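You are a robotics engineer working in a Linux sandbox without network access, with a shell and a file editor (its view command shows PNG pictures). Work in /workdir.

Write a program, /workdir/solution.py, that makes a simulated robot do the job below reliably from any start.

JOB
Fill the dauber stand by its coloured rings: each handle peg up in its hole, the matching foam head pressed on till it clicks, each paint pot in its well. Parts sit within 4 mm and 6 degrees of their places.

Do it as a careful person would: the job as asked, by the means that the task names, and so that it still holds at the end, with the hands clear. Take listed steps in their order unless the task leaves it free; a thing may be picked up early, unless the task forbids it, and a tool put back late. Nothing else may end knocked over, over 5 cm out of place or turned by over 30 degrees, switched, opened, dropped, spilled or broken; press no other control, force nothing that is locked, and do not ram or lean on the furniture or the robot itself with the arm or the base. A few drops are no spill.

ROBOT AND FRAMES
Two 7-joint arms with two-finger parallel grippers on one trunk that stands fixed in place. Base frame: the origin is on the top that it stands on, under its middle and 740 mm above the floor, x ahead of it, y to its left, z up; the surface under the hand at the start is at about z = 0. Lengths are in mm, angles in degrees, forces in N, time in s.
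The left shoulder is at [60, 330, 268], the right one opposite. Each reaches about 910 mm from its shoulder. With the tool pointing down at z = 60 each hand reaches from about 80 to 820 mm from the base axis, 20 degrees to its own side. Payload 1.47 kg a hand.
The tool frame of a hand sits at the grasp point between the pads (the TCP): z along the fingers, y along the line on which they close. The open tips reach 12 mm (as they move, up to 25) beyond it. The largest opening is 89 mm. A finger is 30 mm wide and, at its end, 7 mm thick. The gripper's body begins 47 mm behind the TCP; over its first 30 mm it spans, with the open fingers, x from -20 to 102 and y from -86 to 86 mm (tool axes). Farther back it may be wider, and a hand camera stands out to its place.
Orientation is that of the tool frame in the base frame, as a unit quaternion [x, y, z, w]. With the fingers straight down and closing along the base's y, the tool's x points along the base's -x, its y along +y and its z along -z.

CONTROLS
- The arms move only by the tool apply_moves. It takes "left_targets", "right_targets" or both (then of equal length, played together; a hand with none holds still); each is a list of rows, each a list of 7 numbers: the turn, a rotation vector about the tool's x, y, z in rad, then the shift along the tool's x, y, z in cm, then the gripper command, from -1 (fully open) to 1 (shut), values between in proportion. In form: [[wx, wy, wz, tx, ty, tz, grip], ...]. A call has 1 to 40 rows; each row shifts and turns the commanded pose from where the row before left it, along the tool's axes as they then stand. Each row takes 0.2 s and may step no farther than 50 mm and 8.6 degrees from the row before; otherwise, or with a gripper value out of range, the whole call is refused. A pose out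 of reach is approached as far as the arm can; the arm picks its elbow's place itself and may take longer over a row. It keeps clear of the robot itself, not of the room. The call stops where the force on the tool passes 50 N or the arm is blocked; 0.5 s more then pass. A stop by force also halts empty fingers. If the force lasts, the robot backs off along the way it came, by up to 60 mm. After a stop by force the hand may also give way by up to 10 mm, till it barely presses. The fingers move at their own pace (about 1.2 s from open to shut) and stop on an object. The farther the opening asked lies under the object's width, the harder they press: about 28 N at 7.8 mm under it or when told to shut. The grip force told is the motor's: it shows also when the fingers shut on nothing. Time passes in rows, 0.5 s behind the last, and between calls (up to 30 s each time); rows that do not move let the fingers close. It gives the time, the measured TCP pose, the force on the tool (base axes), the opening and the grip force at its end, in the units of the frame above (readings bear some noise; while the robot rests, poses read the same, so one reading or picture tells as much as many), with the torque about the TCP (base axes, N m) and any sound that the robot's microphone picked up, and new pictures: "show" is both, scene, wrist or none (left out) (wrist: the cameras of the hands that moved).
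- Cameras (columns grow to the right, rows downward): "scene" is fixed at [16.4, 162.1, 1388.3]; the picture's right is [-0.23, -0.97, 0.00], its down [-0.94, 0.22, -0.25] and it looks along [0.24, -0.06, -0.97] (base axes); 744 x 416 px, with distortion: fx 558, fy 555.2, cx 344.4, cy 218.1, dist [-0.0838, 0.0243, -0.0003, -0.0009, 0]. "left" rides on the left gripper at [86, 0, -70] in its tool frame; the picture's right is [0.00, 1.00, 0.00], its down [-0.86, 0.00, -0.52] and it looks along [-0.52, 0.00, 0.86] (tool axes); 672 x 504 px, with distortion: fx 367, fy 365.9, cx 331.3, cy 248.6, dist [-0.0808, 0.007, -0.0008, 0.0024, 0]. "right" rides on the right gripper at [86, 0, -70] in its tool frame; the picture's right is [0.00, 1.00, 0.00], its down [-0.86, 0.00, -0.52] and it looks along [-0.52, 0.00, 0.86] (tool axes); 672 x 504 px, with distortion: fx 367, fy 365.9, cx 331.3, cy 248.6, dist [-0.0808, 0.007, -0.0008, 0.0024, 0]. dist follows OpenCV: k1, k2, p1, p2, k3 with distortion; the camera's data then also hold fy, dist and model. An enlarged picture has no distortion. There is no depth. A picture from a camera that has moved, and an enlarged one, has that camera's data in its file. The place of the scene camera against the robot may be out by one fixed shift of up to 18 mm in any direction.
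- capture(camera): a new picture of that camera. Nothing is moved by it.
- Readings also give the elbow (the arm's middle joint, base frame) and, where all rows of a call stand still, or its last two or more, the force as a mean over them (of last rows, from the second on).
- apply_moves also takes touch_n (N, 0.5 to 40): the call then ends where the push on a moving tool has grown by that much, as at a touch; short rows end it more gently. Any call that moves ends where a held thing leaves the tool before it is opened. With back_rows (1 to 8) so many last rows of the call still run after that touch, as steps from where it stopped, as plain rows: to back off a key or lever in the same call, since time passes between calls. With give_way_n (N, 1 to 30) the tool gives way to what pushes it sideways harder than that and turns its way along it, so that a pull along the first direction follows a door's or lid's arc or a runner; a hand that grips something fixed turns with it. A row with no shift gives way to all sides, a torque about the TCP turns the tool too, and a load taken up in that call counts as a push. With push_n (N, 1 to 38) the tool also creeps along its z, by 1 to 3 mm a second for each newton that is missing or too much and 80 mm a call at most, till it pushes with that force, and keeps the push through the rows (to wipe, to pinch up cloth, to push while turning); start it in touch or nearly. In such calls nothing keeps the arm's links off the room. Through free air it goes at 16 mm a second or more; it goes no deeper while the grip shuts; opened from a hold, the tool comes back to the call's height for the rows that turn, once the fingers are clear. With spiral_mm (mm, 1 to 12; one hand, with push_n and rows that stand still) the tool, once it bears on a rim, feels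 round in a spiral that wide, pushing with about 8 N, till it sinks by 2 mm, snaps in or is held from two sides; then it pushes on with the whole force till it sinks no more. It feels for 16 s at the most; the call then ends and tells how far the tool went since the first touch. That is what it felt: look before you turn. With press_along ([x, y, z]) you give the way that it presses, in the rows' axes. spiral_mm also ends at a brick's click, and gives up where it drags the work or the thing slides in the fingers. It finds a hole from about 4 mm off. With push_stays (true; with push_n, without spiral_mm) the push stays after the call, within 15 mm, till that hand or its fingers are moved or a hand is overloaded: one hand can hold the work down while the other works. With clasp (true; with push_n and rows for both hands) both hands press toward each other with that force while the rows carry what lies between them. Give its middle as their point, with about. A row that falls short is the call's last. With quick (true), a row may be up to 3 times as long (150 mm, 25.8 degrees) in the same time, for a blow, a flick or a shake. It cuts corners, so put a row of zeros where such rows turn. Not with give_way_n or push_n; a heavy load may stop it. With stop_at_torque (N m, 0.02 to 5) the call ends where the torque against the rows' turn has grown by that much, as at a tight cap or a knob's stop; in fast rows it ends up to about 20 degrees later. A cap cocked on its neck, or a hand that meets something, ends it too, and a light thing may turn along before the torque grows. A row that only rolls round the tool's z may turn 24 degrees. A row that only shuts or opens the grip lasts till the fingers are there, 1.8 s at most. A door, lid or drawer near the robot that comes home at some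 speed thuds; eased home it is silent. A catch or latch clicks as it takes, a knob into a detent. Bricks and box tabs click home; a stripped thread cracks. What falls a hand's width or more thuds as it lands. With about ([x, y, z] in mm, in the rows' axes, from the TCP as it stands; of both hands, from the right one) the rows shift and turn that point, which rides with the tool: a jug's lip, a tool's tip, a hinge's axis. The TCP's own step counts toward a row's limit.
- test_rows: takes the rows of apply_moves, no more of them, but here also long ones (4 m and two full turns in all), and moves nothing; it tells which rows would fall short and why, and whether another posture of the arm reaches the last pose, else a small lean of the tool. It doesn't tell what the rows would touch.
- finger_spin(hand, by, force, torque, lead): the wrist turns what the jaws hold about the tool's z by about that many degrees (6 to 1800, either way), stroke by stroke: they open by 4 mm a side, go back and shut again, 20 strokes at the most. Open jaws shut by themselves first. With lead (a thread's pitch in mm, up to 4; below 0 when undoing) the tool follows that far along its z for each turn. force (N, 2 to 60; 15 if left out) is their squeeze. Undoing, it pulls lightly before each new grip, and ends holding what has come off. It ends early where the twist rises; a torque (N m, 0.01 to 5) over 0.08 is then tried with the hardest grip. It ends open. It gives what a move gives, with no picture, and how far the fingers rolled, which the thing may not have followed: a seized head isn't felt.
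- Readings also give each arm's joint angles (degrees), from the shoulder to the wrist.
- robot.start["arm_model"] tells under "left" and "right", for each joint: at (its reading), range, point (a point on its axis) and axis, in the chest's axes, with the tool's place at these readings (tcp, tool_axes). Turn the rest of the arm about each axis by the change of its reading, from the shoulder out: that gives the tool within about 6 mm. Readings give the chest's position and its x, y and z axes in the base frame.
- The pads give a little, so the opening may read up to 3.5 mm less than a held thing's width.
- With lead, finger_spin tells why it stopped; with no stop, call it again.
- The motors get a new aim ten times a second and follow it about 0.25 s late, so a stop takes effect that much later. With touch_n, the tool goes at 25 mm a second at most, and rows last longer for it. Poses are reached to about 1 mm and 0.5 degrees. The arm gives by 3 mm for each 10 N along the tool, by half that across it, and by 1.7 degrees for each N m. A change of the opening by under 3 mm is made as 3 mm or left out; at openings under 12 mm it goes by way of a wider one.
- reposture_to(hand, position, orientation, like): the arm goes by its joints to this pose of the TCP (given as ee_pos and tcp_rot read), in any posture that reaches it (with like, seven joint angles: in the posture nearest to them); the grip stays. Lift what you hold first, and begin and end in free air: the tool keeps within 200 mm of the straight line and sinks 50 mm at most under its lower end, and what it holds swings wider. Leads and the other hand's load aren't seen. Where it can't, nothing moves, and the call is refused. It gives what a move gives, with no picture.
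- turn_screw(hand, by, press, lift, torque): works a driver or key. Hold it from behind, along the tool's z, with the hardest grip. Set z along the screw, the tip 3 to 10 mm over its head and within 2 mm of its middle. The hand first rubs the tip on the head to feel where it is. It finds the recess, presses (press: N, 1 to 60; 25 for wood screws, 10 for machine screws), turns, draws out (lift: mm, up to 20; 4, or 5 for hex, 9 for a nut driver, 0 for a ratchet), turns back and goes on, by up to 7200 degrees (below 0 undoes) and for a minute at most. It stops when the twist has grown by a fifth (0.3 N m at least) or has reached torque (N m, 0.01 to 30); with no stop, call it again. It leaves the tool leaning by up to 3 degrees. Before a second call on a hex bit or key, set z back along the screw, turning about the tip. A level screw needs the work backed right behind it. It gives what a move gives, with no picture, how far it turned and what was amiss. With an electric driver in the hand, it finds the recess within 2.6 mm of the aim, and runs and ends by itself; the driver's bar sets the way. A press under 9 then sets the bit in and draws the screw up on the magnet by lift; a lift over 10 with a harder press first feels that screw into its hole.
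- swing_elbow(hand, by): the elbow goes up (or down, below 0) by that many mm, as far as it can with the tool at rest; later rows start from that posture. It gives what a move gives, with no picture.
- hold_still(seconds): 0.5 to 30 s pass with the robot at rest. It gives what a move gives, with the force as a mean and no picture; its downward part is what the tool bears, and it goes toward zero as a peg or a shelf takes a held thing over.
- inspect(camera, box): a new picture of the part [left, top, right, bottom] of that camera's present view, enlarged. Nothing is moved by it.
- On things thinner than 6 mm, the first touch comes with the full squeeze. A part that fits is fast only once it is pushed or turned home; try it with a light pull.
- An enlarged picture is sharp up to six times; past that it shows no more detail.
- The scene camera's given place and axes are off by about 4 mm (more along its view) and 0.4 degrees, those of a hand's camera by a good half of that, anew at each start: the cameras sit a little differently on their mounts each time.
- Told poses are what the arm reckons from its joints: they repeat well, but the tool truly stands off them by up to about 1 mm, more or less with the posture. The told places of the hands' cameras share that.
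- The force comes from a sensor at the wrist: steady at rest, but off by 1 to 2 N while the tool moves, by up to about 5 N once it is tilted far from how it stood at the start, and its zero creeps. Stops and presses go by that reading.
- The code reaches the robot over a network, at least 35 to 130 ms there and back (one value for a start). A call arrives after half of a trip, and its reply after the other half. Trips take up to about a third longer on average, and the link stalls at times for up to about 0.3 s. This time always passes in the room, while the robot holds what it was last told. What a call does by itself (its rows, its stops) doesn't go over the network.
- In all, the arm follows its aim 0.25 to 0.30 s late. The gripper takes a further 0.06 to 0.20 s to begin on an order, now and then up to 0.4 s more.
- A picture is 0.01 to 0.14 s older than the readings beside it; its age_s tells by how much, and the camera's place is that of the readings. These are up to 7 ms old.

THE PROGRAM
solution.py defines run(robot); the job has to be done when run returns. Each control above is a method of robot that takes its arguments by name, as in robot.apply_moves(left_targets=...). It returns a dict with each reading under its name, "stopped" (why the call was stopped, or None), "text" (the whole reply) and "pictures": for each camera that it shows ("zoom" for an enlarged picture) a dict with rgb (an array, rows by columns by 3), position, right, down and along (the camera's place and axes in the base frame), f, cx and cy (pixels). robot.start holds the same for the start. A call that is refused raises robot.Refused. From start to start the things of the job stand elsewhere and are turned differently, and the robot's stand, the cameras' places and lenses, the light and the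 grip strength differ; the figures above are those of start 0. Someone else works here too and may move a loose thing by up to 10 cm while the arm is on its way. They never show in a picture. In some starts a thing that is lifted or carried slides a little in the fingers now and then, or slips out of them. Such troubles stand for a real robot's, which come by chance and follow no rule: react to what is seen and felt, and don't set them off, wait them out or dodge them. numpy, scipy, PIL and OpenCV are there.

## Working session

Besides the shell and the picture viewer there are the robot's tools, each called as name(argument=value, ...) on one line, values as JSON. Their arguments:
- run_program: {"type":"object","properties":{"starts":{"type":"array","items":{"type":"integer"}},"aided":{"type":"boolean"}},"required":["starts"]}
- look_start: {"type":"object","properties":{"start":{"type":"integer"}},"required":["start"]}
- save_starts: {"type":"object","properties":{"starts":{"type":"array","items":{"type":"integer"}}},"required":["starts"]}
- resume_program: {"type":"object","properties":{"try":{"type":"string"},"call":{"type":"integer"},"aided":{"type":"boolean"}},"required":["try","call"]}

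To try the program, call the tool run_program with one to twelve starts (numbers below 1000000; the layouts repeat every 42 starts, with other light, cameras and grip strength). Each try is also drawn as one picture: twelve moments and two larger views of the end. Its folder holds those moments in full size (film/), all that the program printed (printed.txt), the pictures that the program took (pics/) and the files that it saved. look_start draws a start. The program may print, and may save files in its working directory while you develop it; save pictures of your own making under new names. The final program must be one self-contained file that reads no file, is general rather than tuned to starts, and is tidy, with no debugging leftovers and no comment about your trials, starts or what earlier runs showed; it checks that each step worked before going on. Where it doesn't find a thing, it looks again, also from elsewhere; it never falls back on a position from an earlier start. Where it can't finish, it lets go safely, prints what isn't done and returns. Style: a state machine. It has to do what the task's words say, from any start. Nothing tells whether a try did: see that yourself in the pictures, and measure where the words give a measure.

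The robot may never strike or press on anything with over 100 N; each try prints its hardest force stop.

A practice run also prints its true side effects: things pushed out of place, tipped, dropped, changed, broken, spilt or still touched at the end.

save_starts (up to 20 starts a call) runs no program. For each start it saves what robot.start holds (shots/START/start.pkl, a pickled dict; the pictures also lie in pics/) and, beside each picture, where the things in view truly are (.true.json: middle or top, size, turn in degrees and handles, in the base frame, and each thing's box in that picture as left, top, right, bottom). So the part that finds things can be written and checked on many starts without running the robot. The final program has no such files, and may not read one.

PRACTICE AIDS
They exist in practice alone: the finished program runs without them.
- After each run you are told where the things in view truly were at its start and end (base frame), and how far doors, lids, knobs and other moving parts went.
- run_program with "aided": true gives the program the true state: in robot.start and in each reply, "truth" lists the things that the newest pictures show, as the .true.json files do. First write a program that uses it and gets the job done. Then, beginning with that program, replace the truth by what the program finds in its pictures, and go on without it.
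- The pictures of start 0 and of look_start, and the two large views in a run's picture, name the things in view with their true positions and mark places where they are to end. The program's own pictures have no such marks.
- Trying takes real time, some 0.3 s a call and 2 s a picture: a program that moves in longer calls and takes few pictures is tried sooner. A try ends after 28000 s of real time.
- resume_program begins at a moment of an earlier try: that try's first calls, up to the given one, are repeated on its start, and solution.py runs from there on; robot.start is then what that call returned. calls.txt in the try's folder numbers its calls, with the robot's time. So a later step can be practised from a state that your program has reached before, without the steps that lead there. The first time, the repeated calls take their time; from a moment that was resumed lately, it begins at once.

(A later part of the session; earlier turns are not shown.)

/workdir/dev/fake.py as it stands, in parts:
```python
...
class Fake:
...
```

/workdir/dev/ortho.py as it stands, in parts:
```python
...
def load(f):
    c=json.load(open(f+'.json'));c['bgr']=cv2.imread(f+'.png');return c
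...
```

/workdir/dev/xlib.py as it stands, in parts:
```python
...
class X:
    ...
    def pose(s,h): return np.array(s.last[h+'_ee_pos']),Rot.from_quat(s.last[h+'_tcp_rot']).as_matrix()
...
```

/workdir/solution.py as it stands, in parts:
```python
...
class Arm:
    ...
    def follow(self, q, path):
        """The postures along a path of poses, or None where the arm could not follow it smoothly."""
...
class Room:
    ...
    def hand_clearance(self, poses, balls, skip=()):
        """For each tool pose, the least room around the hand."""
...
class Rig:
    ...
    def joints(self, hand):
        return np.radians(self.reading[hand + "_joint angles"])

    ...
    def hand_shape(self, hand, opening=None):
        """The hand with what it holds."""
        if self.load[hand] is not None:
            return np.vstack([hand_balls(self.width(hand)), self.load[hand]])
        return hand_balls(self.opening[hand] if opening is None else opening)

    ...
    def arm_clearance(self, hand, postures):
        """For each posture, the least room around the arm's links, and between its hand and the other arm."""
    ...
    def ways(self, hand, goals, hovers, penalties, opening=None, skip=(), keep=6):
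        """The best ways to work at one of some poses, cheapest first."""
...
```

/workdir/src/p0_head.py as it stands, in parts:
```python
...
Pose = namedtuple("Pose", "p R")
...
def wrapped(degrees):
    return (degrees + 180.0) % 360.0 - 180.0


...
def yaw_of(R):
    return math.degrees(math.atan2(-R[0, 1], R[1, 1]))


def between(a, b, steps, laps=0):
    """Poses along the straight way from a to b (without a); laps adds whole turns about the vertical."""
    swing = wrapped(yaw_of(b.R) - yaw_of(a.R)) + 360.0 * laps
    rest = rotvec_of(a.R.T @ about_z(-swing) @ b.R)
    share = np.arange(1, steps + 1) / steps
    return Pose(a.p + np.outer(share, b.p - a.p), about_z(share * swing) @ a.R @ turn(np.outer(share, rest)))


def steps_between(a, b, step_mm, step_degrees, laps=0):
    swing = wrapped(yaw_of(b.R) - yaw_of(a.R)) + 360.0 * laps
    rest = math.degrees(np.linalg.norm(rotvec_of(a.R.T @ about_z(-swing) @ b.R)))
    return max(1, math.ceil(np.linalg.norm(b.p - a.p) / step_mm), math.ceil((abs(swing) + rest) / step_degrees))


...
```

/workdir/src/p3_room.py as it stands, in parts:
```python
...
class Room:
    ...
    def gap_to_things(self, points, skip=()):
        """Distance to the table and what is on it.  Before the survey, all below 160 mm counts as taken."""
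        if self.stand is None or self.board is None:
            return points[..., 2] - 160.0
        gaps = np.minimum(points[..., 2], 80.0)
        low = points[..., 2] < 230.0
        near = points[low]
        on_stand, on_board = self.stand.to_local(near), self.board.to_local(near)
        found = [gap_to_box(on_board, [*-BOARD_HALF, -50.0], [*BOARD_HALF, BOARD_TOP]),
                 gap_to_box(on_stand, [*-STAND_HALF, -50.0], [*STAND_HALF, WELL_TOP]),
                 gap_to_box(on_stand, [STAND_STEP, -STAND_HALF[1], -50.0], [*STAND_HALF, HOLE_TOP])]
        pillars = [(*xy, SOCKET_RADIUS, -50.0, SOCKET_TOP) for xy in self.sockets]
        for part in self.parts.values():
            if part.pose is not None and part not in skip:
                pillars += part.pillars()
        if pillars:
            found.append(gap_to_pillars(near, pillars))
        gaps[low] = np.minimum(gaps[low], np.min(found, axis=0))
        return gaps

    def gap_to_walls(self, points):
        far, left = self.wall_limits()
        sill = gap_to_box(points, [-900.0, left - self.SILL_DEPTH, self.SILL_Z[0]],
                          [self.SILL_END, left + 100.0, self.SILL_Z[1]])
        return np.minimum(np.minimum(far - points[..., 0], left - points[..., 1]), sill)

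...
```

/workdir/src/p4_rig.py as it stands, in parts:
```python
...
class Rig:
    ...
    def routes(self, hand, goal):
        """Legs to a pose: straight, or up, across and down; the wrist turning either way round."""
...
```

```bash
cd /workdir && cat src/p4_rig.py && cat dev/collect.py && cat dev/fake.py
```

```text
# ---------------------------------------------------------------------------------------- motion

class Blocked(Exception):
    """A move could not be planned, or it did not end where it should."""


@dataclass
class Way:
    """A pose to work at, the pose in free air from which it is approached, and a posture for that."""
    choice: int
    goal: Pose
    hover: Pose
    posture: np.ndarray
    cost: float


class Rig:
    ROW_MM, ROW_DEGREES = 46.0, 8.3
    TRANSIT_GAP = 15.0              # room kept around a hand on its way
    WORK_GAP = 1.5                  # room needed where it takes or puts a part

    def __init__(self, robot):
        self.robot = robot
        self.reading = robot.start
        chest = np.array(robot.start["chest position"])
        self.arms = {hand: Arm(robot.start["arm_model"][hand], chest) for hand in HANDS}
        self.room = Room({hand: arm.shoulder for hand, arm in self.arms.items()})
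        self.aim = {hand: self.measured(hand) for hand in HANDS}
        self.opening = dict.fromkeys(HANDS, FULL_OPENING)
        self.load = dict.fromkeys(HANDS)        # balls around the held part, in the tool frame
        self.heard = []

    # -- readings

    def measured(self, hand):
        return Pose(np.array(self.reading[hand + "_ee_pos"]),
                    Rotation.from_quat(self.reading[hand + "_tcp_rot"]).as_matrix())

    def joints(self, hand):
        return np.radians(self.reading[hand + "_joint angles"])

    def width(self, hand):
        return self.reading[hand + "_width"]

    def call(self, control, **arguments):
        try:
            self.reading = getattr(self.robot, control)(**arguments)
        except self.robot.Refused as refusal:
            raise Blocked(f"{control} was refused: {refusal}") from refusal
        self.heard += [line for line in self.reading["text"].splitlines() if line.startswith("heard")]
        return self.reading

    # -- plain moves

    def rows(self, hand, path):
        grip = 1.0 - 2.0 * self.opening[hand] / FULL_OPENING
        rows, last = [], self.aim[hand]
        for p, R in zip(*path):
            rows.append([*rotvec_of(last.R.T @ R).tolist(), *(last.R.T @ (p - last.p) / 10.0).tolist(), grip])
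            last = Pose(p, R)
        return rows

    def path(self, start, legs, step=ROW_MM):
        """The poses, row by row, along some legs (pose, laps)."""
        pieces = []
        for goal, laps in legs:
            pieces.append(between(start, goal, steps_between(start, goal, step, self.ROW_DEGREES, laps), laps))
            start = goal
        return Pose(*(np.concatenate(column) for column in zip(*pieces)))

    def drive(self, hand, path, **options):
        """Run along a path; False if the arm was stopped or fell short."""
        rows = self.rows(hand, path)
        for first in range(0, len(rows), 40):
            reply = self.call("apply_moves", **{hand + "_targets": rows[first:first + 40]}, **options)
            if reply["stopped"] or "out of reach" in reply["text"]:
                self.aim[hand] = self.measured(hand)
                return False
        self.aim[hand] = Pose(path.p[-1], path.R[-1])
        return True

    def line(self, hand, goal, step=ROW_MM, **options):
        return self.drive(hand, self.path(self.aim[hand], [(goal, 0)], step), **options)

    def shift(self, hand, by, step=ROW_MM, **options):
        aim = self.aim[hand]
        return self.line(hand, Pose(aim.p + by, aim.R), step, **options)

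    def grip(self, hand, opening):
        self.opening[hand] = opening
        self.shift(hand, np.zeros(3))
        return self.width(hand)

    def in_reach(self, hand, path):
        """The robot's own word on whether it can run a path without meeting itself."""
        rows = self.rows(hand, path)
        return "every row is in reach" in self.robot.test_rows(**{hand + "_targets": rows[:40]})["text"]

    # -- clearance

    def hand_shape(self, hand, opening=None):
        """The hand with what it holds."""
        if self.load[hand] is not None:
            return np.vstack([hand_balls(self.width(hand)), self.load[hand]])
        return hand_balls(self.opening[hand] if opening is None else opening)

    def other_arm(self, hand):
        other = HANDS[hand == "left"]
        centres, radii, tool = self.arms[other].balls(self.joints(other)[None])
        balls = hand_balls(self.width(other))
        balls = np.vstack([balls[balls[:, 3] > 0], [0.0, 0.0, 0.0, 55.0]])
        return np.vstack([centres[0], tool.p + balls[:, :3] @ tool.R[0].T]), np.append(radii, balls[:, 3])

    def arm_clearance(self, hand, postures):
        """For each posture, the least room around the arm's links, and between its hand and the other arm."""
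        room, other = self.room, HANDS[hand == "left"]
        centres, radii, tool = self.arms[hand].balls(postures)
        gaps = np.min([room.gap_to_things(centres) - 10.0, room.gap_to_trunk(centres), room.gap_to_walls(centres),
                       room.gap_to_pedestal(centres, other)], axis=0)
        gaps[:, -4:] = np.minimum(gaps[:, -4:], room.gap_to_pedestal(centres[:, -4:], hand) + 5.0)
        gaps[:, :2] = np.maximum(gaps[:, :2], room.gap_to_walls(centres[:, :2]) + 10.0)
        hand_part = np.array([[0, 0, -20, 50], [0, 40, -80, 55], [0, -40, -80, 55], [85, 0, -85, 35], [0, 0, -150, 60.0]])
        centres = np.concatenate([centres, tool.p[:, None] + hand_part[:, :3] @ tool.R.transpose(0, 2, 1)], axis=1)
        theirs, their_radii = self.other_arm(hand)
        apart = (np.linalg.norm(centres[:, :, None] - theirs, axis=-1) - their_radii).min(axis=2)
        return np.minimum((gaps - radii).min(axis=1), (apart - np.append(radii, hand_part[:, 3])).min(axis=1) - 10.0)

    def is_clear(self, hand, postures):
        """Whether a run of postures keeps its distance; a tight start may be left, but not made tighter."""
        postures = np.vstack([self.joints(hand), postures])
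        postures = np.insert(postures, np.arange(1, len(postures)), (postures[1:] + postures[:-1]) / 2, axis=0)
        around_hand = self.room.hand_clearance(self.arms[hand].forward(postures)[2], self.hand_shape(hand))
        for gaps, wanted in ((around_hand, self.TRANSIT_GAP), (self.arm_clearance(hand, postures), 0.0)):
            if gaps.min() < min(wanted, gaps[0] - 1.5, gaps[-1] - 1.5):
                return False
        return True

    # -- planning

    def ways(self, hand, goals, hovers, penalties, opening=None, skip=(), keep=6):
        """The best ways to work at one of some poses, cheapest first."""
        arm, balls = self.arms[hand], hand_balls(self.width(hand) if opening is None else opening)
        gaps = np.min([self.room.hand_clearance(Pose(goals.p + share * (hovers.p - goals.p), goals.R), balls, skip)
                       for share in (0.0, 0.2, 0.45)], axis=0)
        aloft = self.room.hand_clearance(hovers, self.hand_shape(hand, opening))
        costs = np.asarray(penalties, float) + 2.0 * np.maximum(0.0, 8.0 - gaps)
        usable = np.flatnonzero((gaps >= self.WORK_GAP) & (aloft >= 5.0))
        usable = usable[np.argsort(costs[usable], kind="stable")]
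        ways = []
        for first in range(0, len(usable), 48):
            batch = usable[first:first + 48]
            if len(ways) >= keep and costs[batch[0]] > ways[keep - 1].cost:
                break
            index, postures = arm.postures_for(Pose(goals.p[batch], goals.R[batch]))
            if not len(index):
                continue
            index, raised = batch[index], postures
            for share in (0.34, 0.67, 1.0):
                step = Pose(goals.p[index] + share * (hovers.p[index] - goals.p[index]), goals.R[index])
                raised, error = arm.approach(raised, step, 2)
            room = np.minimum(self.arm_clearance(hand, postures), self.arm_clearance(hand, raised))
            total = (costs[index] + arm.awkwardness(postures) + 0.25 * np.maximum(0.0, 40.0 - room)
                     + 0.04 * np.degrees(np.abs(raised - self.joints(hand)).max(axis=1)))
            total[(room < 0.0) | (error > 0.03) | (arm.slack(raised) < 4.0)] = np.inf
            for choice in np.unique(index[np.isfinite(total)]):
                best = np.argmin(np.where(index == choice, total, np.inf))
                ways.append(Way(choice, Pose(goals.p[choice], goals.R[choice]),
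                                Pose(hovers.p[choice], hovers.R[choice]), raised[best], total[best]))
            ways.sort(key=lambda way: way.cost)
        return ways[:keep]

    def routes(self, hand, goal):
        """Legs to a pose: straight, or up, across and down; the wrist turning either way round."""
        start = self.aim[hand]
        top = max(start.p[2], goal.p[2])
        swing = wrapped(yaw_of(goal.R) - yaw_of(start.R))
        for laps in (0, -1 if swing > 0 else 1):
            yield [(goal, laps)]
            for height in (top, top + 45.0, top + 100.0, top + 170.0):
                rise = Pose(np.append(start.p[:2], height), start.R)
                over = Pose(np.append(goal.p[:2], height), goal.R)
                legs = [(rise, 0)] * bool(height > start.p[2] + 1.0) + [(over, laps)]
                yield legs + [(goal, 0)] * bool(height > goal.p[2] + 1.0)

    def travel_by_rows(self, hand, way):
        arm = self.arms[hand]
        descent = self.path(way.hover, [(way.goal, 0)], 25.0)
        planned = arm.follow(way.posture, descent)
        limit = 6.0 + (arm.awkwardness(planned[-1:])[0] if planned is not None else 0.0)
        for legs in self.routes(hand, way.hover):
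            path = self.path(self.aim[hand], legs)
            if self.room.hand_clearance(path, self.hand_shape(hand)).min() < 0.0 and self.is_aloft(hand):
                continue
            postures = arm.follow(self.joints(hand), path)
            working = None if postures is None else arm.follow(postures[-1], descent)
            if (working is not None and arm.awkwardness(working[-1:])[0] <= limit
                    and self.arm_clearance(hand, working).min() >= 0.0
                    and self.is_clear(hand, postures) and self.in_reach(hand, path)):
                if not self.drive(hand, path):
                    raise Blocked(f"the {hand} arm was stopped on its way: {self.reading['stopped']}")
                return True
        return False

    def is_aloft(self, hand):
        aim = self.aim[hand]
        return self.room.hand_clearance(Pose(aim.p[None], aim.R[None]), self.hand_shape(hand))[0] > 5.0

    def travel_by_joints(self, hand, way):
        """Change the posture high above the table, then come down."""
        arm, start = self.arms[hand], self.aim[hand]
        for height in (230.0, 290.0, 360.0):
            rise = self.path(start, [(Pose(np.append(start.p[:2], max(height, start.p[2])), start.R), 0)])
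            over = Pose(np.append(way.hover.p[:2], max(height, way.hover.p[2])), way.hover.R)
            first = arm.follow(self.joints(hand), rise)
            last = arm.follow(way.posture, self.path(way.hover, [(over, 0)]))
            if first is None or last is None:
                continue
            sweep = np.linspace(first[-1], last[-1], 25)
            if not self.is_clear(hand, np.vstack([first, sweep, last[::-1], way.posture])):
                continue
            if height > start.p[2] + 1.0 and not (self.in_reach(hand, rise) and self.drive(hand, rise)):
                return False
            start = self.aim[hand]
            try:
                self.call("reposture_to", hand=hand, position=over.p.tolist(), like=np.degrees(last[-1]).tolist(),
                          orientation=Rotation.from_matrix(over.R).as_quat().tolist())
            except Blocked:
                continue
            self.aim[hand] = self.measured(hand) if self.reading["stopped"] else over
            if over.p[2] < way.hover.p[2] + 1.0 and not self.reading["stopped"]:
                return True
            down = self.path(self.aim[hand], [(way.hover, 0)])
            return not self.reading["stopped"] and self.in_reach(hand, down) and self.drive(hand, down)
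        return False

    def travel(self, hand, ways):
        """Go to the hover pose of the first way that works out, and return that way."""
        for way in ways:
            if self.travel_by_rows(hand, way) or self.travel_by_joints(hand, way):
                descent = self.path(self.aim[hand], [(way.goal, 0)])
                if np.allclose(way.goal.p, way.hover.p) or self.in_reach(hand, descent):
                    return way
        raise Blocked(f"no way for the {hand} hand")

    def go_to_any(self, hand, poses, penalties=None):
        """Go to one of some poses in free air, the earlier ones preferred."""
        goals = Pose(*(np.array(column) for column in zip(*poses)))
        penalties = np.arange(len(poses)) if penalties is None else penalties
        return self.travel(hand, self.ways(hand, goals, goals, penalties, self.opening[hand]))

import pickle, time
class TPart:
    def __init__(s,t):
        s.pose=1; s.t=t
    def pillars(s):
        t=s.t; r={'handle':11,'head':21,'pot':18}[t['name'].split()[-1]]+(8 if t['tilt']>10 else 0)
        return [(t['centre'][0],t['centre'][1],r,-50,t['foot_top_z'][1])]
def run(robot):
    np.set_printoptions(precision=1,suppress=True,linewidth=200)
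    rig=Rig(robot); room=rig.room; truth={}; log=[]
    def note(r):
        for t in r['truth']: truth[t['name']]=t
    def snap(h,tag):
        r=robot.capture(camera=h); note(r)
        log.append(dict(hand=h,tag=tag,pic=r['pictures'][h],width=rig.width(h),pose=tuple(rig.measured(h)),q=rig.joints(h)))
    note(robot.start)
    def tr(tag,f):
        t0=time.process_time()
        try: f(); ok=True
        except Blocked as e: print('BLOCKED',tag,e); ok=False
        print(tag,'t',rig.reading['time'],'cpu %.1f'%(time.process_time()-t0),np.degrees(rig.joints('left')).round(),np.degrees(rig.joints('right')).round(),file=F)
        return ok
    F=open('trace.txt','w')
    if tr('survey',lambda:rig.go_to_any('right',[Pose(np.array([400.,y,z]),tool_axes(180,-14)) for y in (-220,-280,-340) for z in (350,320)])): snap('right','survey')
    if 'dauber stand' in truth: c=np.array(truth['dauber stand']['centre'][:2]); room.stand=Place(c,0); room.board=Place(c+[62,0],0)
    else: c=np.array(truth['dauber parts board']['centre'][:2]); room.board=Place(c,0); c=c-[62,0]; room.stand=Place(c,0)
    def upd():
        for n,t in truth.items():
            if n.split()[-1] in KINDS: room.parts[n]=TPart(t)
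    upd()
    def park(h):
        if h=='left': ps=[Pose(np.array([x,min(c[1]+dy,560),z]),tool_axes(yaw)) for dy in (430,380) for x,z in ((330,330),(380,330)) for yaw in (180,135,90,225,270,45,0,-45)]
        else: ps=[Pose(np.array([330.,y,300]),tool_axes(yaw)) for y in (-560,-500) for yaw in (180,135,90,225,270,45,0,-45)]
        tr('park'+h,lambda:rig.go_to_any(h,ps,np.arange(len(ps))//8))
    def view(target,yaw,dist,slant):
        R=tool_axes(yaw,slant-31); look=R@np.array([-.52,0,.86]); return Pose(target-dist*look-R@np.array([86,0,-70.]),R)
    park('right')
    if tr('survey',lambda:rig.go_to_any('left',[Pose(np.array([400.,c[1]+y,z]),tool_axes(180,-14)) for y in (200,150) for z in (350,320)])): snap('left','survey')
    upd()
    def look(h,n,k):
        t=truth[n]; tg=np.array(t['centre'],float)+(0,0,25*('handle' in n)); done=[]
        for i in range(k):
            rig.opening[h]=44 if 'handle' in n else 60
            o=[(yaw,sl) for yaw in range(0,360,30) for sl in (31,20,45,56) if all(abs(wrapped(yaw-d))>50 for d in done)]
            ps=[view(tg,yaw,185,sl) for yaw,sl in o]; w=[]
            if tr(n,lambda:w.append(rig.go_to_any(h,ps,[abs(sl-31)*.2 for yaw,sl in o]))): snap(h,n); done.append(o[w[0].choice][0])
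    rng=np.random.default_rng(int(abs(robot.start['pictures']['scene']['position'][0]*10)))
    names=[n for n in truth if n.split()[-1] in KINDS]
    odd=[n for n in names if truth[n]['tilt']>5]
    want=list(dict.fromkeys(odd+['white foam head']+list(rng.permutation(names)[:3])))
    def hand_for(n):
        p=truth[n]['centre']; return 'left' if p[1]>30 or np.hypot(p[0]-60,p[1]+330)<190 else 'right'
    for h in HANDS:
        for yaw in ((180,110,40) if h=='left' else (180,250,320)):
            if tr('cal',lambda:rig.go_to_any(h,[view(np.array([*c,40.]),yaw+d,290,sl) for d in (0,15,-15) for sl in (15,25)])): snap(h,'cal')
        for n in want:
            if hand_for(n)==h: look(h,n,2 if n in odd else 1)
        rig.opening[h]=89
        if h=='left': park(h)
    pickle.dump(dict(log=log,truth=truth,start={k:v for k,v in robot.start.items()}),open('log.pkl','wb'))
"""Kinematic stand-in for the robot: checks planning offline."""
import numpy as np,pickle,json,sys
class Fake:
    class Refused(Exception): pass
    def __init__(s,S,n):
        s.S=S; s.start=pickle.load(open(f'/workdir/shots/{n}/start.pkl','rb')); th={}
        for c in ['scene','left','right']:
            for t in json.load(open(f'/workdir/shots/{n}/pics/000_{c}.true.json'))['things']: th[t['name']]=t
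        s.start['truth']=list(th.values()); s.r=dict(s.start); s.t=0
        s.arm={h:S['Arm'](s.start['arm_model'][h],np.array(s.start['chest position'])) for h in ('left','right')}
        s.q={h:np.radians(s.start[h+'_joint angles']) for h in s.arm}; s.nrep=0
        s.cmd={h:S['Pose'](np.array(s.start[h+'_ee_pos']),S['Rotation'].from_quat(s.start[h+'_tcp_rot']).as_matrix()) for h in s.arm}
    def rep(s,h):
        s.r=dict(s.r); s.r[h+'_ee_pos']=s.cmd[h].p.tolist(); s.r[h+'_tcp_rot']=s.S['Rotation'].from_matrix(s.cmd[h].R).as_quat().tolist()
        s.r[h+'_joint angles']=np.degrees(s.q[h]).tolist(); s.r['time']=round(s.t,1); s.r['stopped']=None; s.r['text']=''; return s.r
    def apply_moves(s,**k):
        h='left' if 'left_targets' in k else 'right'
        for r in k[h+'_targets']:
            assert np.linalg.norm(r[:3])<.1501 and np.linalg.norm(r[3:6])<5,r
            p,R=s.cmd[h]; s.cmd[h]=s.S['Pose'](p+R@np.array(r[3:6])*10,R@s.S['turn'](r[:3])); s.t+=.2
            s.q[h]=s.arm[h].approach(s.q[h][None],s.cmd[h],3)[0][0]; s.r[h+'_width']=(1-r[6])*44.5
        s.t+=.6; return s.rep(h)
    def test_rows(s,**k): return {'text':'every row is in reach'}
    def reposture_to(s,hand,position,orientation,like):
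        s.cmd[hand]=s.S['Pose'](np.array(position),s.S['Rotation'].from_quat(orientation).as_matrix()); q=np.radians(like)
        s.t+=.7+np.degrees(abs(q-s.q[hand]).max())/50; s.q[hand]=q; s.nrep+=1; return s.rep(hand)
    def capture(s,camera): return {'truth':s.start['truth'],'pictures':{camera:None}}
if __name__=='__main__':
    import os,time; S={'__name__':'__main__'}; exec(compile(open('/workdir/solution.py').read(),'solution.py','exec'),S); os.chdir('/tmp')
    for n in sys.argv[1:]:
        f=Fake(S,int(n)); t=time.process_time(); S['run'](f); print(n,'t',f.t,'repost',f.nrep,'cpu',time.process_time()-t)
```

View /workdir/start0/pics/000_scene.png

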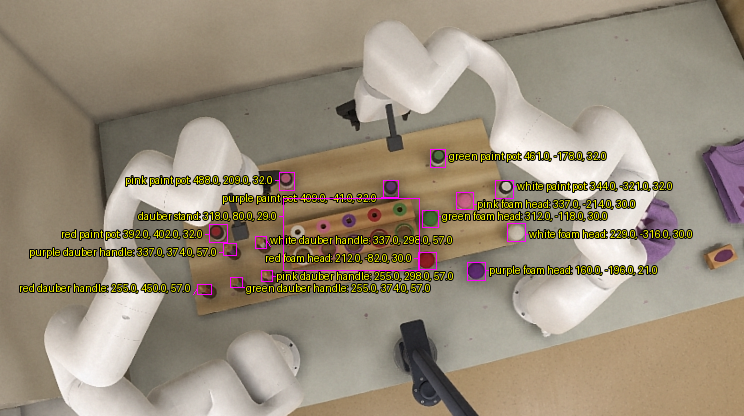

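View /workdir/start0/pics/000_right.png

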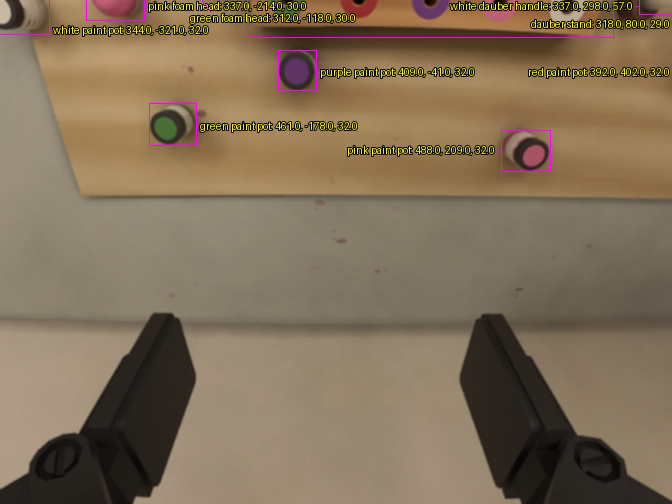

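```bash
cd /workdir && cat dev/kin.py dev/ortho.py dev/mont.py survey.py && python3 -c "
import json;d=json.load(open('shots/0/pics/000_right.true.json'));print(d.keys());
for t in d['things'][:6]:print(t)
print(json.load(open('shots/0/pics/000_right.json')))
import pickle;s=pickle.load(open('shots/0/start.pkl','rb'));print(s.keys());print({k:v for k,v in s['pictures']['right'].items() if k!='rgb'})"
```

```text
import numpy as np,pickle,cv2,json
from scipy.spatial.transform import Rotation as Rot
np.set_printoptions(precision=2,suppress=True,linewidth=200)
def fk(m,q):
    R=np.eye(3);t=np.zeros(3);P=[];A=[]
    for i in range(7):
        p=R@np.array(m['point'][i])+t;a=R@np.array(m['axis'][i]);a/=np.linalg.norm(a);P.append(p);A.append(a)
        D=Rot.from_rotvec(a*np.radians(q[i]-m['at'][i])).as_matrix()
        R=D@R;t=D@(t-p)+p
    c=np.array([0,0,268.])
    return np.array(P)+c,np.array(A),R@np.array(m['tcp'])+t+c,R@np.array(m['tool_axes']).T
def ray(c,u,v):
    K=np.array([[c['f'],0,c['cx']],[0,c.get('fy',c['f']),c['cy']],[0,0,1]])
    x,y=cv2.undistortPoints(np.array([[[u,v]]],float),K,np.array(c.get('dist',np.zeros(5)),float))[0,0]
    return np.array(c['right'])*x+np.array(c['down'])*y+np.array(c['along'])
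def onz(c,u,v,z=0):
    d=ray(c,u,v);p=np.array(c['position']);return p+d*(z-p[2])/d[2]
if __name__=='__main__':
    s=pickle.load(open('shots/0/start.pkl','rb'))
    for h in ['left','right']:
        P,A,p,R=fk(s['arm_model'][h],np.zeros(7));print(h);print(np.hstack([P,A]));print(p,R)
    print(fk(s['arm_model']['left'],[45.2, -74.8, -36.1, 173.7, -41.1, 74.8, -137.6])[0])
    for k,uv in [(0,(100,124)),(1,(33,72)),(3,(42,277)),(5,(24,252)),(12,(8,150)),(17,(68,302))]:
        s=pickle.load(open(f'shots/{k}/start.pkl','rb'));print(k,onz(s['pictures']['scene'],*uv))
    for k in range(42):
        s=pickle.load(open(f'shots/{k}/start.pkl','rb'));print(k,s['left_joint angles'],s['left_elbow'],s['right_joint angles'])
from kin import *
import sys
def project(c,P):
    P=np.asarray(P,float)-np.array(c['position']);z=P@np.array(c['along']);x=P@np.array(c['right'])/z;y=P@np.array(c['down'])/z
    k1,k2,p1,p2,k3=c.get('dist',[0]*5);r2=x*x+y*y;g=1+k1*r2+k2*r2*r2
    return np.stack([c['f']*(x*g+2*p1*x*y+p2*(r2+2*x*x))+c['cx'],c.get('fy',c['f'])*(y*g+p1*(r2+2*y*y)+2*p2*x*y)+c['cy']],-1)
def load(f):
    c=json.load(open(f+'.json'));c['bgr']=cv2.imread(f+'.png');return c
def ortho(c,o,a,b,ra,rb,s=3,grid=20):
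    A,B=np.meshgrid(np.arange(ra[0],ra[1],1/s),np.arange(rb[0],rb[1],1/s))
    uv=project(c,np.array(o)+A[...,None]*np.array(a)+B[...,None]*np.array(b)).astype(np.float32)
    im=cv2.remap(c['bgr'],uv[...,0],uv[...,1],cv2.INTER_CUBIC);ov=im.copy()
    if grid:
        for v in range(-2000,2000,grid):
            x=int((v-ra[0])*s);y=int((v-rb[0])*s)
            if 0<=x<im.shape[1]: cv2.line(ov,(x,0),(x,im.shape[0]),(255,255,0),1);cv2.putText(im,str(v),(x+2,12),0,.35,(0,0,255),1)
            if 0<=y<im.shape[0]: cv2.line(ov,(0,y),(im.shape[1],y),(255,255,0),1);cv2.putText(im,str(v),(2,y-2),0,.35,(0,0,255),1)
    return cv2.addWeighted(im,.8,ov,.2,0)
if __name__=='__main__':
    P='runs/006_start5/pics/'
    a=ortho(load(P+'049_right'),[420,130,200],[1,0,0],[0,0,-1],(-100,120),(-220,40),2.5)
    b=ortho(load(P+'055_right'),[0,0,0],[1,0,0],[0,0,-1],(-130,130),(-220,40),2.5)
    d=ortho(load(P+'052_right'),[0,0,0],[0,1,0],[0,0,-1],(-100,100),(-220,40),2.5)
    cv2.imwrite('pics/a.png',np.hstack([a,b,d]))
import cv2,numpy as np,sys
def mont(files,out,cols=2,w=None):
    ims=[cv2.imread(f) if isinstance(f,str) else f for f in files]
    W=w or max(i.shape[1] for i in ims)
    ims=[cv2.resize(i,(W,int(i.shape[0]*W/i.shape[1])),interpolation=cv2.INTER_AREA) for i in ims]
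    H=max(i.shape[0] for i in ims)
    ims=[np.pad(i,((0,H-i.shape[0]),(0,0),(0,0))) for i in ims]
    for i,f in zip(ims,files):
        if isinstance(f,str): cv2.putText(i,f.split('/')[-1][:-4],(5,15),0,.5,(0,255,255),1)
    while len(ims)%cols: ims.append(np.zeros_like(ims[0]))
    cv2.imwrite(out,np.vstack([np.hstack(ims[i:i+cols]) for i in range(0,len(ims),cols)]))
if __name__=='__main__':
    mont(sys.argv[4:],sys.argv[1],int(sys.argv[2]),int(sys.argv[3]) or None)
import json,pickle,numpy as np,sys
for s in range(int(sys.argv[1]),int(sys.argv[2])):
    th={}
    for c in ['scene','left','right']:
        for t in json.load(open(f'shots/{s}/pics/000_{c}.true.json'))['things']: th[t['name']]=t
    st=pickle.load(open(f'shots/{s}/start.pkl','rb'))
    print('==',s,len(th),'L',st['left_ee_pos'],'R',st['right_ee_pos'],'cam',st['pictures']['scene']['position'])
    for kind in ['stand','handle','pot','head']:
        print('   ',kind,' | '.join(f"{n.split()[0]} {t['centre'][0]:.0f},{t['centre'][1]:.0f},{t['centre'][2]:.0f}"+(f" T{t['tilt']} y{t['yaw']}" if t['tilt'] or kind=='stand' else '')+(f" {t['size']}" if kind=='stand' else '') for n,t in th.items() if n.endswith(kind)))
    o=[(n,t['centre']) for n,t in th.items() if n.split()[-1] not in ['stand','handle','pot','head']]
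    if o: print('    other',o)
dict_keys(['time_s', 'things'])
{'name': 'white dauber handle', 'centre': [337.0, 298.0, 57.0], 'size': [20.0, 20.0, 96.0], 'yaw': -90.0, 'tilt': 0, 'foot_top_z': [9.0, 105.0], 'box': [639, -11, 684, 14]}
{'name': 'white paint pot', 'centre': [344.0, -321.0, 32.0], 'size': [34.0, 34.0, 45.0], 'yaw': 101.0, 'tilt': 0, 'foot_top_z': [9.0, 54.0], 'box': [-17, -16, 49, 34]}
{'name': 'pink dauber handle', 'centre': [255.0, 298.0, 57.0], 'size': [20.0, 20.0, 96.0], 'yaw': -90.0, 'tilt': 0, 'foot_top_z': [9.0, 105.0]}
{'name': 'pink paint pot', 'centre': [488.0, 209.0, 32.0], 'size': [34.0, 34.0, 45.0], 'yaw': 148.0, 'tilt': 0, 'foot_top_z': [9.0, 54.0], 'box': [501, 130, 550, 171]}
{'name': 'purple dauber handle', 'centre': [337.0, 374.0, 57.0], 'size': [20.0, 20.0, 96.0], 'yaw': -90.0, 'tilt': 0, 'foot_top_z': [9.0, 105.0]}
{'name': 'purple paint pot', 'centre': [409.0, -41.0, 32.0], 'size': [34.0, 34.0, 45.0], 'yaw': -35.0, 'tilt': 0, 'foot_top_z': [9.0, 54.0], 'box': [278, 50, 316, 90]}
{'position': [376.7, -10.6, 431.8], 'right': [0.0042, 1.0, 0.0009], 'down': [0.8568, -0.0041, 0.5157], 'along': [0.5157, -0.0013, -0.8568], 'f': 367.0, 'cx': 331.3, 'cy': 248.6, 'fy': 365.9, 'dist': [-0.0808, 0.007, -0.0008, 0.0024, 0], 'model': 'radial', 'age_s': 0.037}
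dict_keys(['stopped', 'text', 'time', 'left_ee_pos', 'left_tcp_rot', 'left_ft_force', 'left_ft_torque', 'left_width', 'left_grip_force', 'left_joint angles', 'left_elbow', 'right_ee_pos', 'right_tcp_rot', 'right_ft_force', 'right_ft_torque', 'right_width', 'right_grip_force', 'right_joint angles', 'right_elbow', 'chest position', 'chest axes', 'pictures', 'arm_model'])
{'position': array([376.7, -10.6, 431.8]), 'right': array([4.2e-03, 1.0e+00, 9.0e-04]), 'down': array([ 0.8568, -0.0041,  0.5157]), 'along': array([ 0.5157, -0.0013, -0.8568]), 'f': 367.0, 'cx': 331.3, 'cy': 248.6, 'fy': 365.9, 'dist': array([-0.0808,  0.007 , -0.0008,  0.0024,  0.    ]), 'model': 'radial', 'age_s': 0.037}
```

```bash
cd /workdir && python3 - <<'E'
s=open('src/p3_room.py').read()
s=s.replace("""        gaps = np.minimum(points[..., 2], 80.0)
        low = points[..., 2] < 230.0
""","""        low = points[..., 2] < 260.0
        gaps = np.where(low, points[..., 2], points[..., 2] - 150.0)
""")
open('src/p3_room.py','w').write(s)
s=open('src/p4_rig.py').read()
s=s.replace("""        gaps[:, :2] = np.maximum(gaps[:, :2], room.gap_to_walls(centres[:, :2]) + 10.0)
""","")
open('src/p4_rig.py','w').write(s)
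E
cat src/p0_head.py src/p3_room.py src/p4_rig.py dev/collect.py > solution.py; python3 dev/fake.py 0 1 6 8 10 13 17 22 28 34; cat /tmp/trace.txt
```

```text
0 t 38.52634780210647 repost 1 cpu 1.561440057
1 t 46.07648650549083 repost 1 cpu 1.8278286769999998
6 t 46.600000000000115 repost 0 cpu 1.6637033300000006
BLOCKED green dauber handle no way for the left hand
BLOCKED parkleft no way for the left hand
8 t 38.726475924785184 repost 1 cpu 4.893897123000001
10 t 48.674675328418715 repost 2 cpu 1.4958733330000005
13 t 39.000000000000014 repost 0 cpu 1.4227707350000003
17 t 42.80000000000007 repost 0 cpu 1.5017039150000002
22 t 48.13281840140737 repost 1 cpu 1.6354045840000015
survey t 5.4 cpu 0.1 [  70.  -27.  -41.  125.  -18.   76. -144.] [ 16. -35.   3. 132.  -3.  69.  20.]
parkright t 7.6 cpu 0.1 [  70.  -27.  -41.  125.  -18.   76. -144.] [ -7. -28. -27. 128. -13.  77.  17.]
survey t 13.0 cpu 0.1 [ 31. -31.  -2. 129.  -8.  70.  31.] [ -7. -28. -27. 128. -13.  77.  17.]
cal t 14.8 cpu 0.0 [ 36. -12.  21. 132. -12.  51.  63.] [ -7. -28. -27. 128. -13.  77.  17.]
cal t 17.2 cpu 0.1 [ 50. -14.   2. 137.   8.  43. -23.] [ -7. -28. -27. 128. -13.  77.  17.]
cal t 19.6 cpu 0.1 [  58.   -6.  -10.  124.   17.   63. -100.] [ -7. -28. -27. 128. -13.  77.  17.]
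red foam head t 23.4 cpu 0.1 [  77.   13.    9.  127.  -17.   29. -141.] [ -7. -28. -27. 128. -13.  77.  17.]
red foam head t 32.1 cpu 0.2 [ 92.  29. -20. 101.  27.  59.  59.] [ -7. -28. -27. 128. -13.  77.  17.]Traceback (most recent call last):
  File "/workdir/dev/fake.py", line 31, in <module>
    f=Fake(S,int(n)); t=time.process_time(); S['run'](f); print(n,'t',f.t,'repost',f.nrep,'cpu',time.process_time()-t)
                                             ~~~~~~~~^^^
  File "solution.py", line 618, in run
    if hand_for(n)==h: look(h,n,2 if n in odd else 1)
       ~~~~~~~~^^^
  File "solution.py", line 613, in hand_for
    p=truth[n]['centre']; return 'left' if p[1]>30 or np.hypot(p[0]-60,p[1]+330)<190 else 'right'
      ~~~~~^^^
KeyError: 'white foam head'
```

```bash
cd /workdir && sed -i "s/want=list(dict.fromkeys(odd+\['white foam head'\]+list(rng.permutation(names)\[:3\])))/want=[n for n in dict.fromkeys(odd+['white foam head']+list(rng.permutation(names)[:3])) if n in truth]/" dev/collect.py && cat src/p0_head.py src/p3_room.py src/p4_rig.py dev/collect.py > solution.py; python3 dev/fake.py 8; cat /tmp/trace.txt; python3 survey.py 8 9; python3 dev/fake.py 7 9 19 26 28 30 34 36 39
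```

```text
BLOCKED green dauber handle no way for the left hand
BLOCKED parkleft no way for the left hand
8 t 38.726475924785184 repost 1 cpu 4.381804557
survey t 5.4 cpu 0.1 [  80.  -53.  -41.  124.  -33.  100. -134.] [  6. -35.  11. 132.   2.  69.  15.]
parkright t 7.6 cpu 0.1 [  80.  -53.  -41.  124.  -33.  100. -134.] [-17. -26. -19. 128.  -8.  76.  13.]
survey t 13.0 cpu 0.2 [ 33. -36. -10. 132. -12.  71.  27.] [-17. -26. -19. 128.  -8.  76.  13.]
cal t 14.8 cpu 0.0 [ 41. -26.  18. 144.  -7.  53.  62.] [-17. -26. -19. 128.  -8.  76.  13.]
cal t 17.2 cpu 0.0 [ 63. -30.  -8. 149.   0.  45. -15.] [-17. -26. -19. 128.  -8.  76.  13.]
cal t 19.6 cpu 0.0 [ 83. -24. -31. 138.   4.  62. -88.] [-17. -26. -19. 128.  -8.  76.  13.]
white foam head t 21.8 cpu 0.1 [101.  11.  -6. 128.  11.  32. -34.] [-17. -26. -19. 128.  -8.  76.  13.]
green dauber handle t 21.8 cpu 1.6 [101.  11.  -6. 128.  11.  32. -34.] [-17. -26. -19. 128.  -8.  76.  13.]
parkleft t 21.8 cpu 1.8 [101.  11.  -6. 128.  11.  32. -34.] [-17. -26. -19. 128.  -8.  76.  13.]
cal t 25.0 cpu 0.1 [101.  11.  -6. 128.  11.  32. -34.] [  8. -11.  46. 127.   4.  58.  52.]
cal t 27.6 cpu 0.1 [101.  11.  -6. 128.  11.  32. -34.] [ 29. -21.  28. 140.  19.  44. -25.]
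cal t 30.0 cpu 0.1 [101.  11.  -6. 128.  11.  32. -34.] [ 40. -11.  13. 129.  21.  62. -97.]
white paint pot t 33.8 cpu 0.1 [101.  11.  -6. 128.  11.  32. -34.] [ -9. -37.   8. 168.   6.  49. -36.]
red foam head t 38.7 cpu 0.2 [101.  11.  -6. 128.  11.  32. -34.] [ 83. -26. -28. 158.  -6.  58.  32.]
== 8 16 L [366.7, 282.4, 350.0] R [446.9, -120.0, 276.1] cam [ -55.  -145.7 1001.8]
    stand 
    handle white 287,248,57 | pink 205,248,57 | purple 287,324,57 | red 205,400,57 | green 205,324,57
    pot white 304,-342,32 | pink 415,198,32 | purple 396,-174,32 | red 308,382,32 | green 389,-245,32
    head white 3,-180,21 | pink 287,-264,30 | purple 208,-225,30 | red 157,-126,30 | green 287,-188,30
    other [('dauber parts board', [330.0, 30.0, 17.0])]
7 t 39.00000000000002 repost 0 cpu 1.243744966
9 t 42.527481999686806 repost 1 cpu 1.4223159869999997
19 t 49.11815284712969 repost 2 cpu 1.7580243489999998
26 t 41.00000000000004 repost 0 cpu 1.2854672489999999
28 t 50.015151524045294 repost 2 cpu 1.5148212650000001
30 t 43.40000000000007 repost 0 cpu 1.267115754999999
BLOCKED white foam head no way for the left hand
BLOCKED red paint pot no way for the left hand
BLOCKED pink dauber handle no way for the left hand
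BLOCKED parkleft no way for the left hand
BLOCKED cal no way for the right hand
34 t 33.038375982653854 repost 1 cpu 2.7668459910000003
36 t 42.600000000000065 repost 0 cpu 1.3197546310000003
BLOCKED white foam head no way for the left hand
39 t 46.37533598473653 repost 1 cpu 1.5077167959999986
```

```bash
cd /workdir && python3 - <<'E'
s=open('src/p4_rig.py').read()
old=s[s.index("    def routes(self, hand, goal):"):s.index("    def travel_by_rows")]
new='''    def routes(self, hand, goal):
        """Legs to a pose: straight, or up, across and down, or round by the front; the wrist turning either way."""
        start = self.aim[hand]
        top = max(start.p[2], goal.p[2])
        swing = wrapped(yaw_of(goal.R) - yaw_of(start.R))
        for front in (-np.inf, 290.0):
            if min(start.p[0], goal.p[0]) < front or front < 0:
                for laps in (0, -1 if swing > 0 else 1):
                    yield [(goal, laps)] if front < 0 else []
                    for height in (top, top + 45.0, top + 100.0, top + 170.0):
                        stops = [(Pose(np.array([x, pose.p[1], height]), pose.R), turns) for x, pose, turns in (
                            (start.p[0], start, 0), (max(front, start.p[0]), start, 0),
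                            (max(front, goal.p[0]), goal, laps), (goal.p[0], goal, 0))]
                        yield stops + [(goal, 0)]

'''
s=s.replace(old,new)
s=s.replace("""        for goal, laps in legs:
            pieces.append(between(start, goal, steps_between(start, goal, step, self.ROW_DEGREES, laps), laps))
            start = goal
""","""        for goal, laps in legs:
            if len(legs) == 1 or laps or not (np.allclose(goal.p, start.p, atol=1.0) and np.allclose(goal.R, start.R)):
                pieces.append(between(start, goal, steps_between(start, goal, step, self.ROW_DEGREES, laps), laps))
                start = goal
""")
open('src/p4_rig.py','w').write(s)
E
python3 - <<'E'
s=open('/workdir/src/p4_rig.py').read()
old=s[s.index("        for front in (-np.inf, 290.0):"):s.index("    def travel_by_rows")]
new='''        turns = (0, -1 if swing > 0 else 1)
        for front in (-np.inf, self.FRONT_X)[:1 + (min(start.p[0], goal.p[0]) < self.FRONT_X)]:
            for laps in turns:
                if front < 0:
                    yield [(goal, laps)]
                for z in (top, top + 45.0, top + 100.0, top + 170.0):
                    yield [(Pose(np.array([start.p[0], start.p[1], z]), start.R), 0),
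                           (Pose(np.array([max(front, start.p[0]), start.p[1], z]), start.R), 0),
                           (Pose(np.array([max(front, goal.p[0]), goal.p[1], z]), goal.R), laps),
                           (Pose(np.array([goal.p[0], goal.p[1], z]), goal.R), 0), (goal, 0)]

'''
s=s.replace(old,new)
s=s.replace("""    WORK_GAP = 1.5 ""","""    FRONT_X = 290.0                 # a lane this far ahead is clear of the trunk
    WORK_GAP = 1.5 """)
s=s.replace("""        pieces = []
        for goal, laps in legs:
            if len(legs) == 1 or laps or not (np.allclose(goal.p, start.p, atol=1.0) and np.allclose(goal.R, start.R)):
                pieces.append(between(start, goal, steps_between(start, goal, step, self.ROW_DEGREES, laps), laps))
                start = goal
""","""        pieces = []
        for number, (goal, laps) in enumerate(legs, 1):
            moves = laps or not (np.allclose(goal.p, start.p) and np.allclose(goal.R, start.R))
            if moves or (number == len(legs) and not pieces):
                pieces.append(between(start, goal, steps_between(start, goal, step, self.ROW_DEGREES, laps), laps))
            start = goal
""")
open('/workdir/src/p4_rig.py','w').write(s)
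E
cd /workdir; cat src/p0_head.py src/p3_room.py src/p4_rig.py dev/collect.py > solution.py; python3 dev/fake.py 8 39 34; cat /tmp/trace.txt;python3 survey.py 34 35
```

```text
BLOCKED green dauber handle no way for the left hand
BLOCKED parkleft no way for the left hand
8 t 38.726475924785184 repost 1 cpu 5.719332715999999
BLOCKED white foam head no way for the left hand
39 t 46.37533598473653 repost 1 cpu 0.9365963730000004
BLOCKED white foam head no way for the left hand
BLOCKED red paint pot no way for the left hand
BLOCKED pink dauber handle no way for the left hand
BLOCKED parkleft no way for the left hand
BLOCKED cal no way for the right hand
34 t 33.038375982653854 repost 1 cpu 1.9697038299999994
survey t 5.4 cpu 0.1 [  67.  -28.  -44.  119.  -19.   82. -151.] [ 36. -35. -11. 132. -13.  71.  29.]
parkright t 7.6 cpu 0.0 [  67.  -28.  -44.  119.  -19.   82. -151.] [ 14. -35. -42. 128. -23.  81.  26.]
survey t 13.0 cpu 0.0 [ 29. -31.  -1. 129.  -8.  69.  30.] [ 14. -35. -42. 128. -23.  81.  26.]
cal t 14.8 cpu 0.0 [ 34. -12.  22. 132. -11.  51.  63.] [ 14. -35. -42. 128. -23.  81.  26.]
cal t 17.2 cpu 0.0 [ 49. -14.   4. 137.   8.  43. -23.] [ 14. -35. -42. 128. -23.  81.  26.]
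cal t 19.6 cpu 0.0 [  57.   -6.   -9.  124.   17.   63. -100.] [ 14. -35. -42. 128. -23.  81.  26.]
white foam head t 25.4 cpu 0.1 [72. 70. -2. 32. 28. 74. 94.] [ 14. -35. -42. 128. -23.  81.  26.]
white foam head t 25.4 cpu 0.0 [72. 70. -2. 32. 28. 74. 94.] [ 14. -35. -42. 128. -23.  81.  26.]
red paint pot t 25.4 cpu 0.5 [72. 70. -2. 32. 28. 74. 94.] [ 14. -35. -42. 128. -23.  81.  26.]
pink dauber handle t 25.4 cpu 0.5 [72. 70. -2. 32. 28. 74. 94.] [ 14. -35. -42. 128. -23.  81.  26.]
parkleft t 25.4 cpu 0.4 [72. 70. -2. 32. 28. 74. 94.] [ 14. -35. -42. 128. -23.  81.  26.]
cal t 28.8 cpu 0.1 [72. 70. -2. 32. 28. 74. 94.] [111. -19. -58. 128. -24.  61.  65.]
cal t 30.8 cpu 0.0 [72. 70. -2. 32. 28. 74. 94.] [126. -24. -69. 126. -27.  59.  16.]
cal t 30.8 cpu 0.0 [72. 70. -2. 32. 28. 74. 94.] [126. -24. -69. 126. -27.  59.  16.]
green paint pot t 33.0 cpu 0.1 [72. 70. -2. 32. 28. 74. 94.] [ 139.  -35. -118.  111.  -33.   82.    7.]
== 34 16 L [438.3, 257.5, 324.9] R [440.3, -142.6, 274.5] cam [9.0000e-01 1.7160e+02 1.4242e+03]
    stand dauber 318,-20,29 T0 y-90.0 [320.0, 104.0, 40.0]
    handle white 337,198,57 | pink 255,198,57 | purple 337,274,57 | red 255,350,57 | green 255,274,57
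    pot white 337,-390,32 | pink 502,137,32 | purple 406,-200,32 | red 385,300,32 | green 437,-291,32
    head white 171,-424,20 T88 y98.0 | pink 329,-331,30 | purple 34,-192,21 | red 173,-166,21 | green 337,-238,30
```

```bash
cd /workdir && cat > dev/dbg1.py <<'E'
import sys,os,numpy as np
from fake import Fake
S={'__name__':'x'}; exec(compile(open('/workdir/solution.py').read(),'solution.py','exec'),S); os.chdir('/tmp')
Rig=S['Rig']; orig=Rig.travel; done=[]
def travel(self,hand,ways):
    try: return orig(self,hand,ways)
    except S['Blocked']:
        if done: raise
        done.append(1); arm=self.arms[hand]; print('aim',self.aim[hand].p,S['yaw_of'](self.aim[hand].R),len(ways))
        for way in ways[:1]:
            print('to',way.hover.p,S['yaw_of'](way.hover.R))
            for legs in self.routes(hand,way.hover):
                path=self.path(self.aim[hand],legs); q=arm.follow(self.joints(hand),path)
                if q is None: print('nofollow',len(path.p)); continue
                print(self.room.hand_clearance(path,self.hand_shape(hand)).min().round(),self.arm_clearance(hand,np.vstack([self.joints(hand),q])).round())
        raise
Rig.travel=travel
S['run'](Fake(S,int(sys.argv[1])))
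E
python3 dev/dbg1.py 8
```

```text
aim [   6.5 -173.9  110.4] 59.99999999999999 6
to [232.2 308.3 166. ] 150.0
-16.0 [  9.  11.  20.  37.  56.  70.  73.  56.  24.  -3. -22. -31. -30. -22.  -9.]
13.0 [  9.  17.  19.  26.  34.  49.  66.  79.  72.  42.  15.  -8. -25. -32. -30. -22.  -8.]
18.0 [  9.  19.  12.  -7.  11.  36.  60.  77.  84.  55.  28.   3. -17. -32. -39. -40. -34. -25. -23.]
18.0 [  9.  20.   5. -14. -19.   0.  27.  58.  91.  73.  46.  21.  -1. -19. -32. -40. -43. -41. -36. -39. -40. -38.]
18.0 [  9.  22.  -2. -18. -21. -42. -12.  22.  58.  95.  72.  48.  26.   6. -11. -24. -33. -38. -39. -37. -46. -52. -54. -54.]
nofollow 36
nofollow 38
nofollow 40
nofollow 43
nofollow 45
-19.0 [  9.  17.  19.  12.  17.  33.  58.  88. 121. 136. 139. 140. 140. 140. 136. 128. 118.  96.  78.  62.  51.  44.  42.  44.  28.  15.]
-19.0 [  9.  19.  12.  -7. -17. -10.  10.  38.  71. 106. 138. 140. 140. 140. 138. 129. 121.  99.  79.  62.  48.  38.  31.  29.  31.  17.   5.   8.]
17.0 [  9.  20.   5. -14. -19. -30. -23.  -1.  30.  64. 101. 139. 140. 140. 140. 133. 124. 109.  87.  69.  53.  40.  30.  24.  21.  21.   9.  -2.  -4.  -4.  -1.]
18.0 [  9.  22.  -2. -18. -21. -42. -32.  -7.  22.  48.  79. 114. 139. 140. 140. 140. 131. 122. 106.  86.  68.  53.  40.  31.  24.  20.  19.   7.  -3. -10. -14. -15. -12.]
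nofollow 47
nofollow 49
nofollow 52
nofollow 54
BLOCKED green dauber handle no way for the left hand
BLOCKED parkleft no way for the left hand
```

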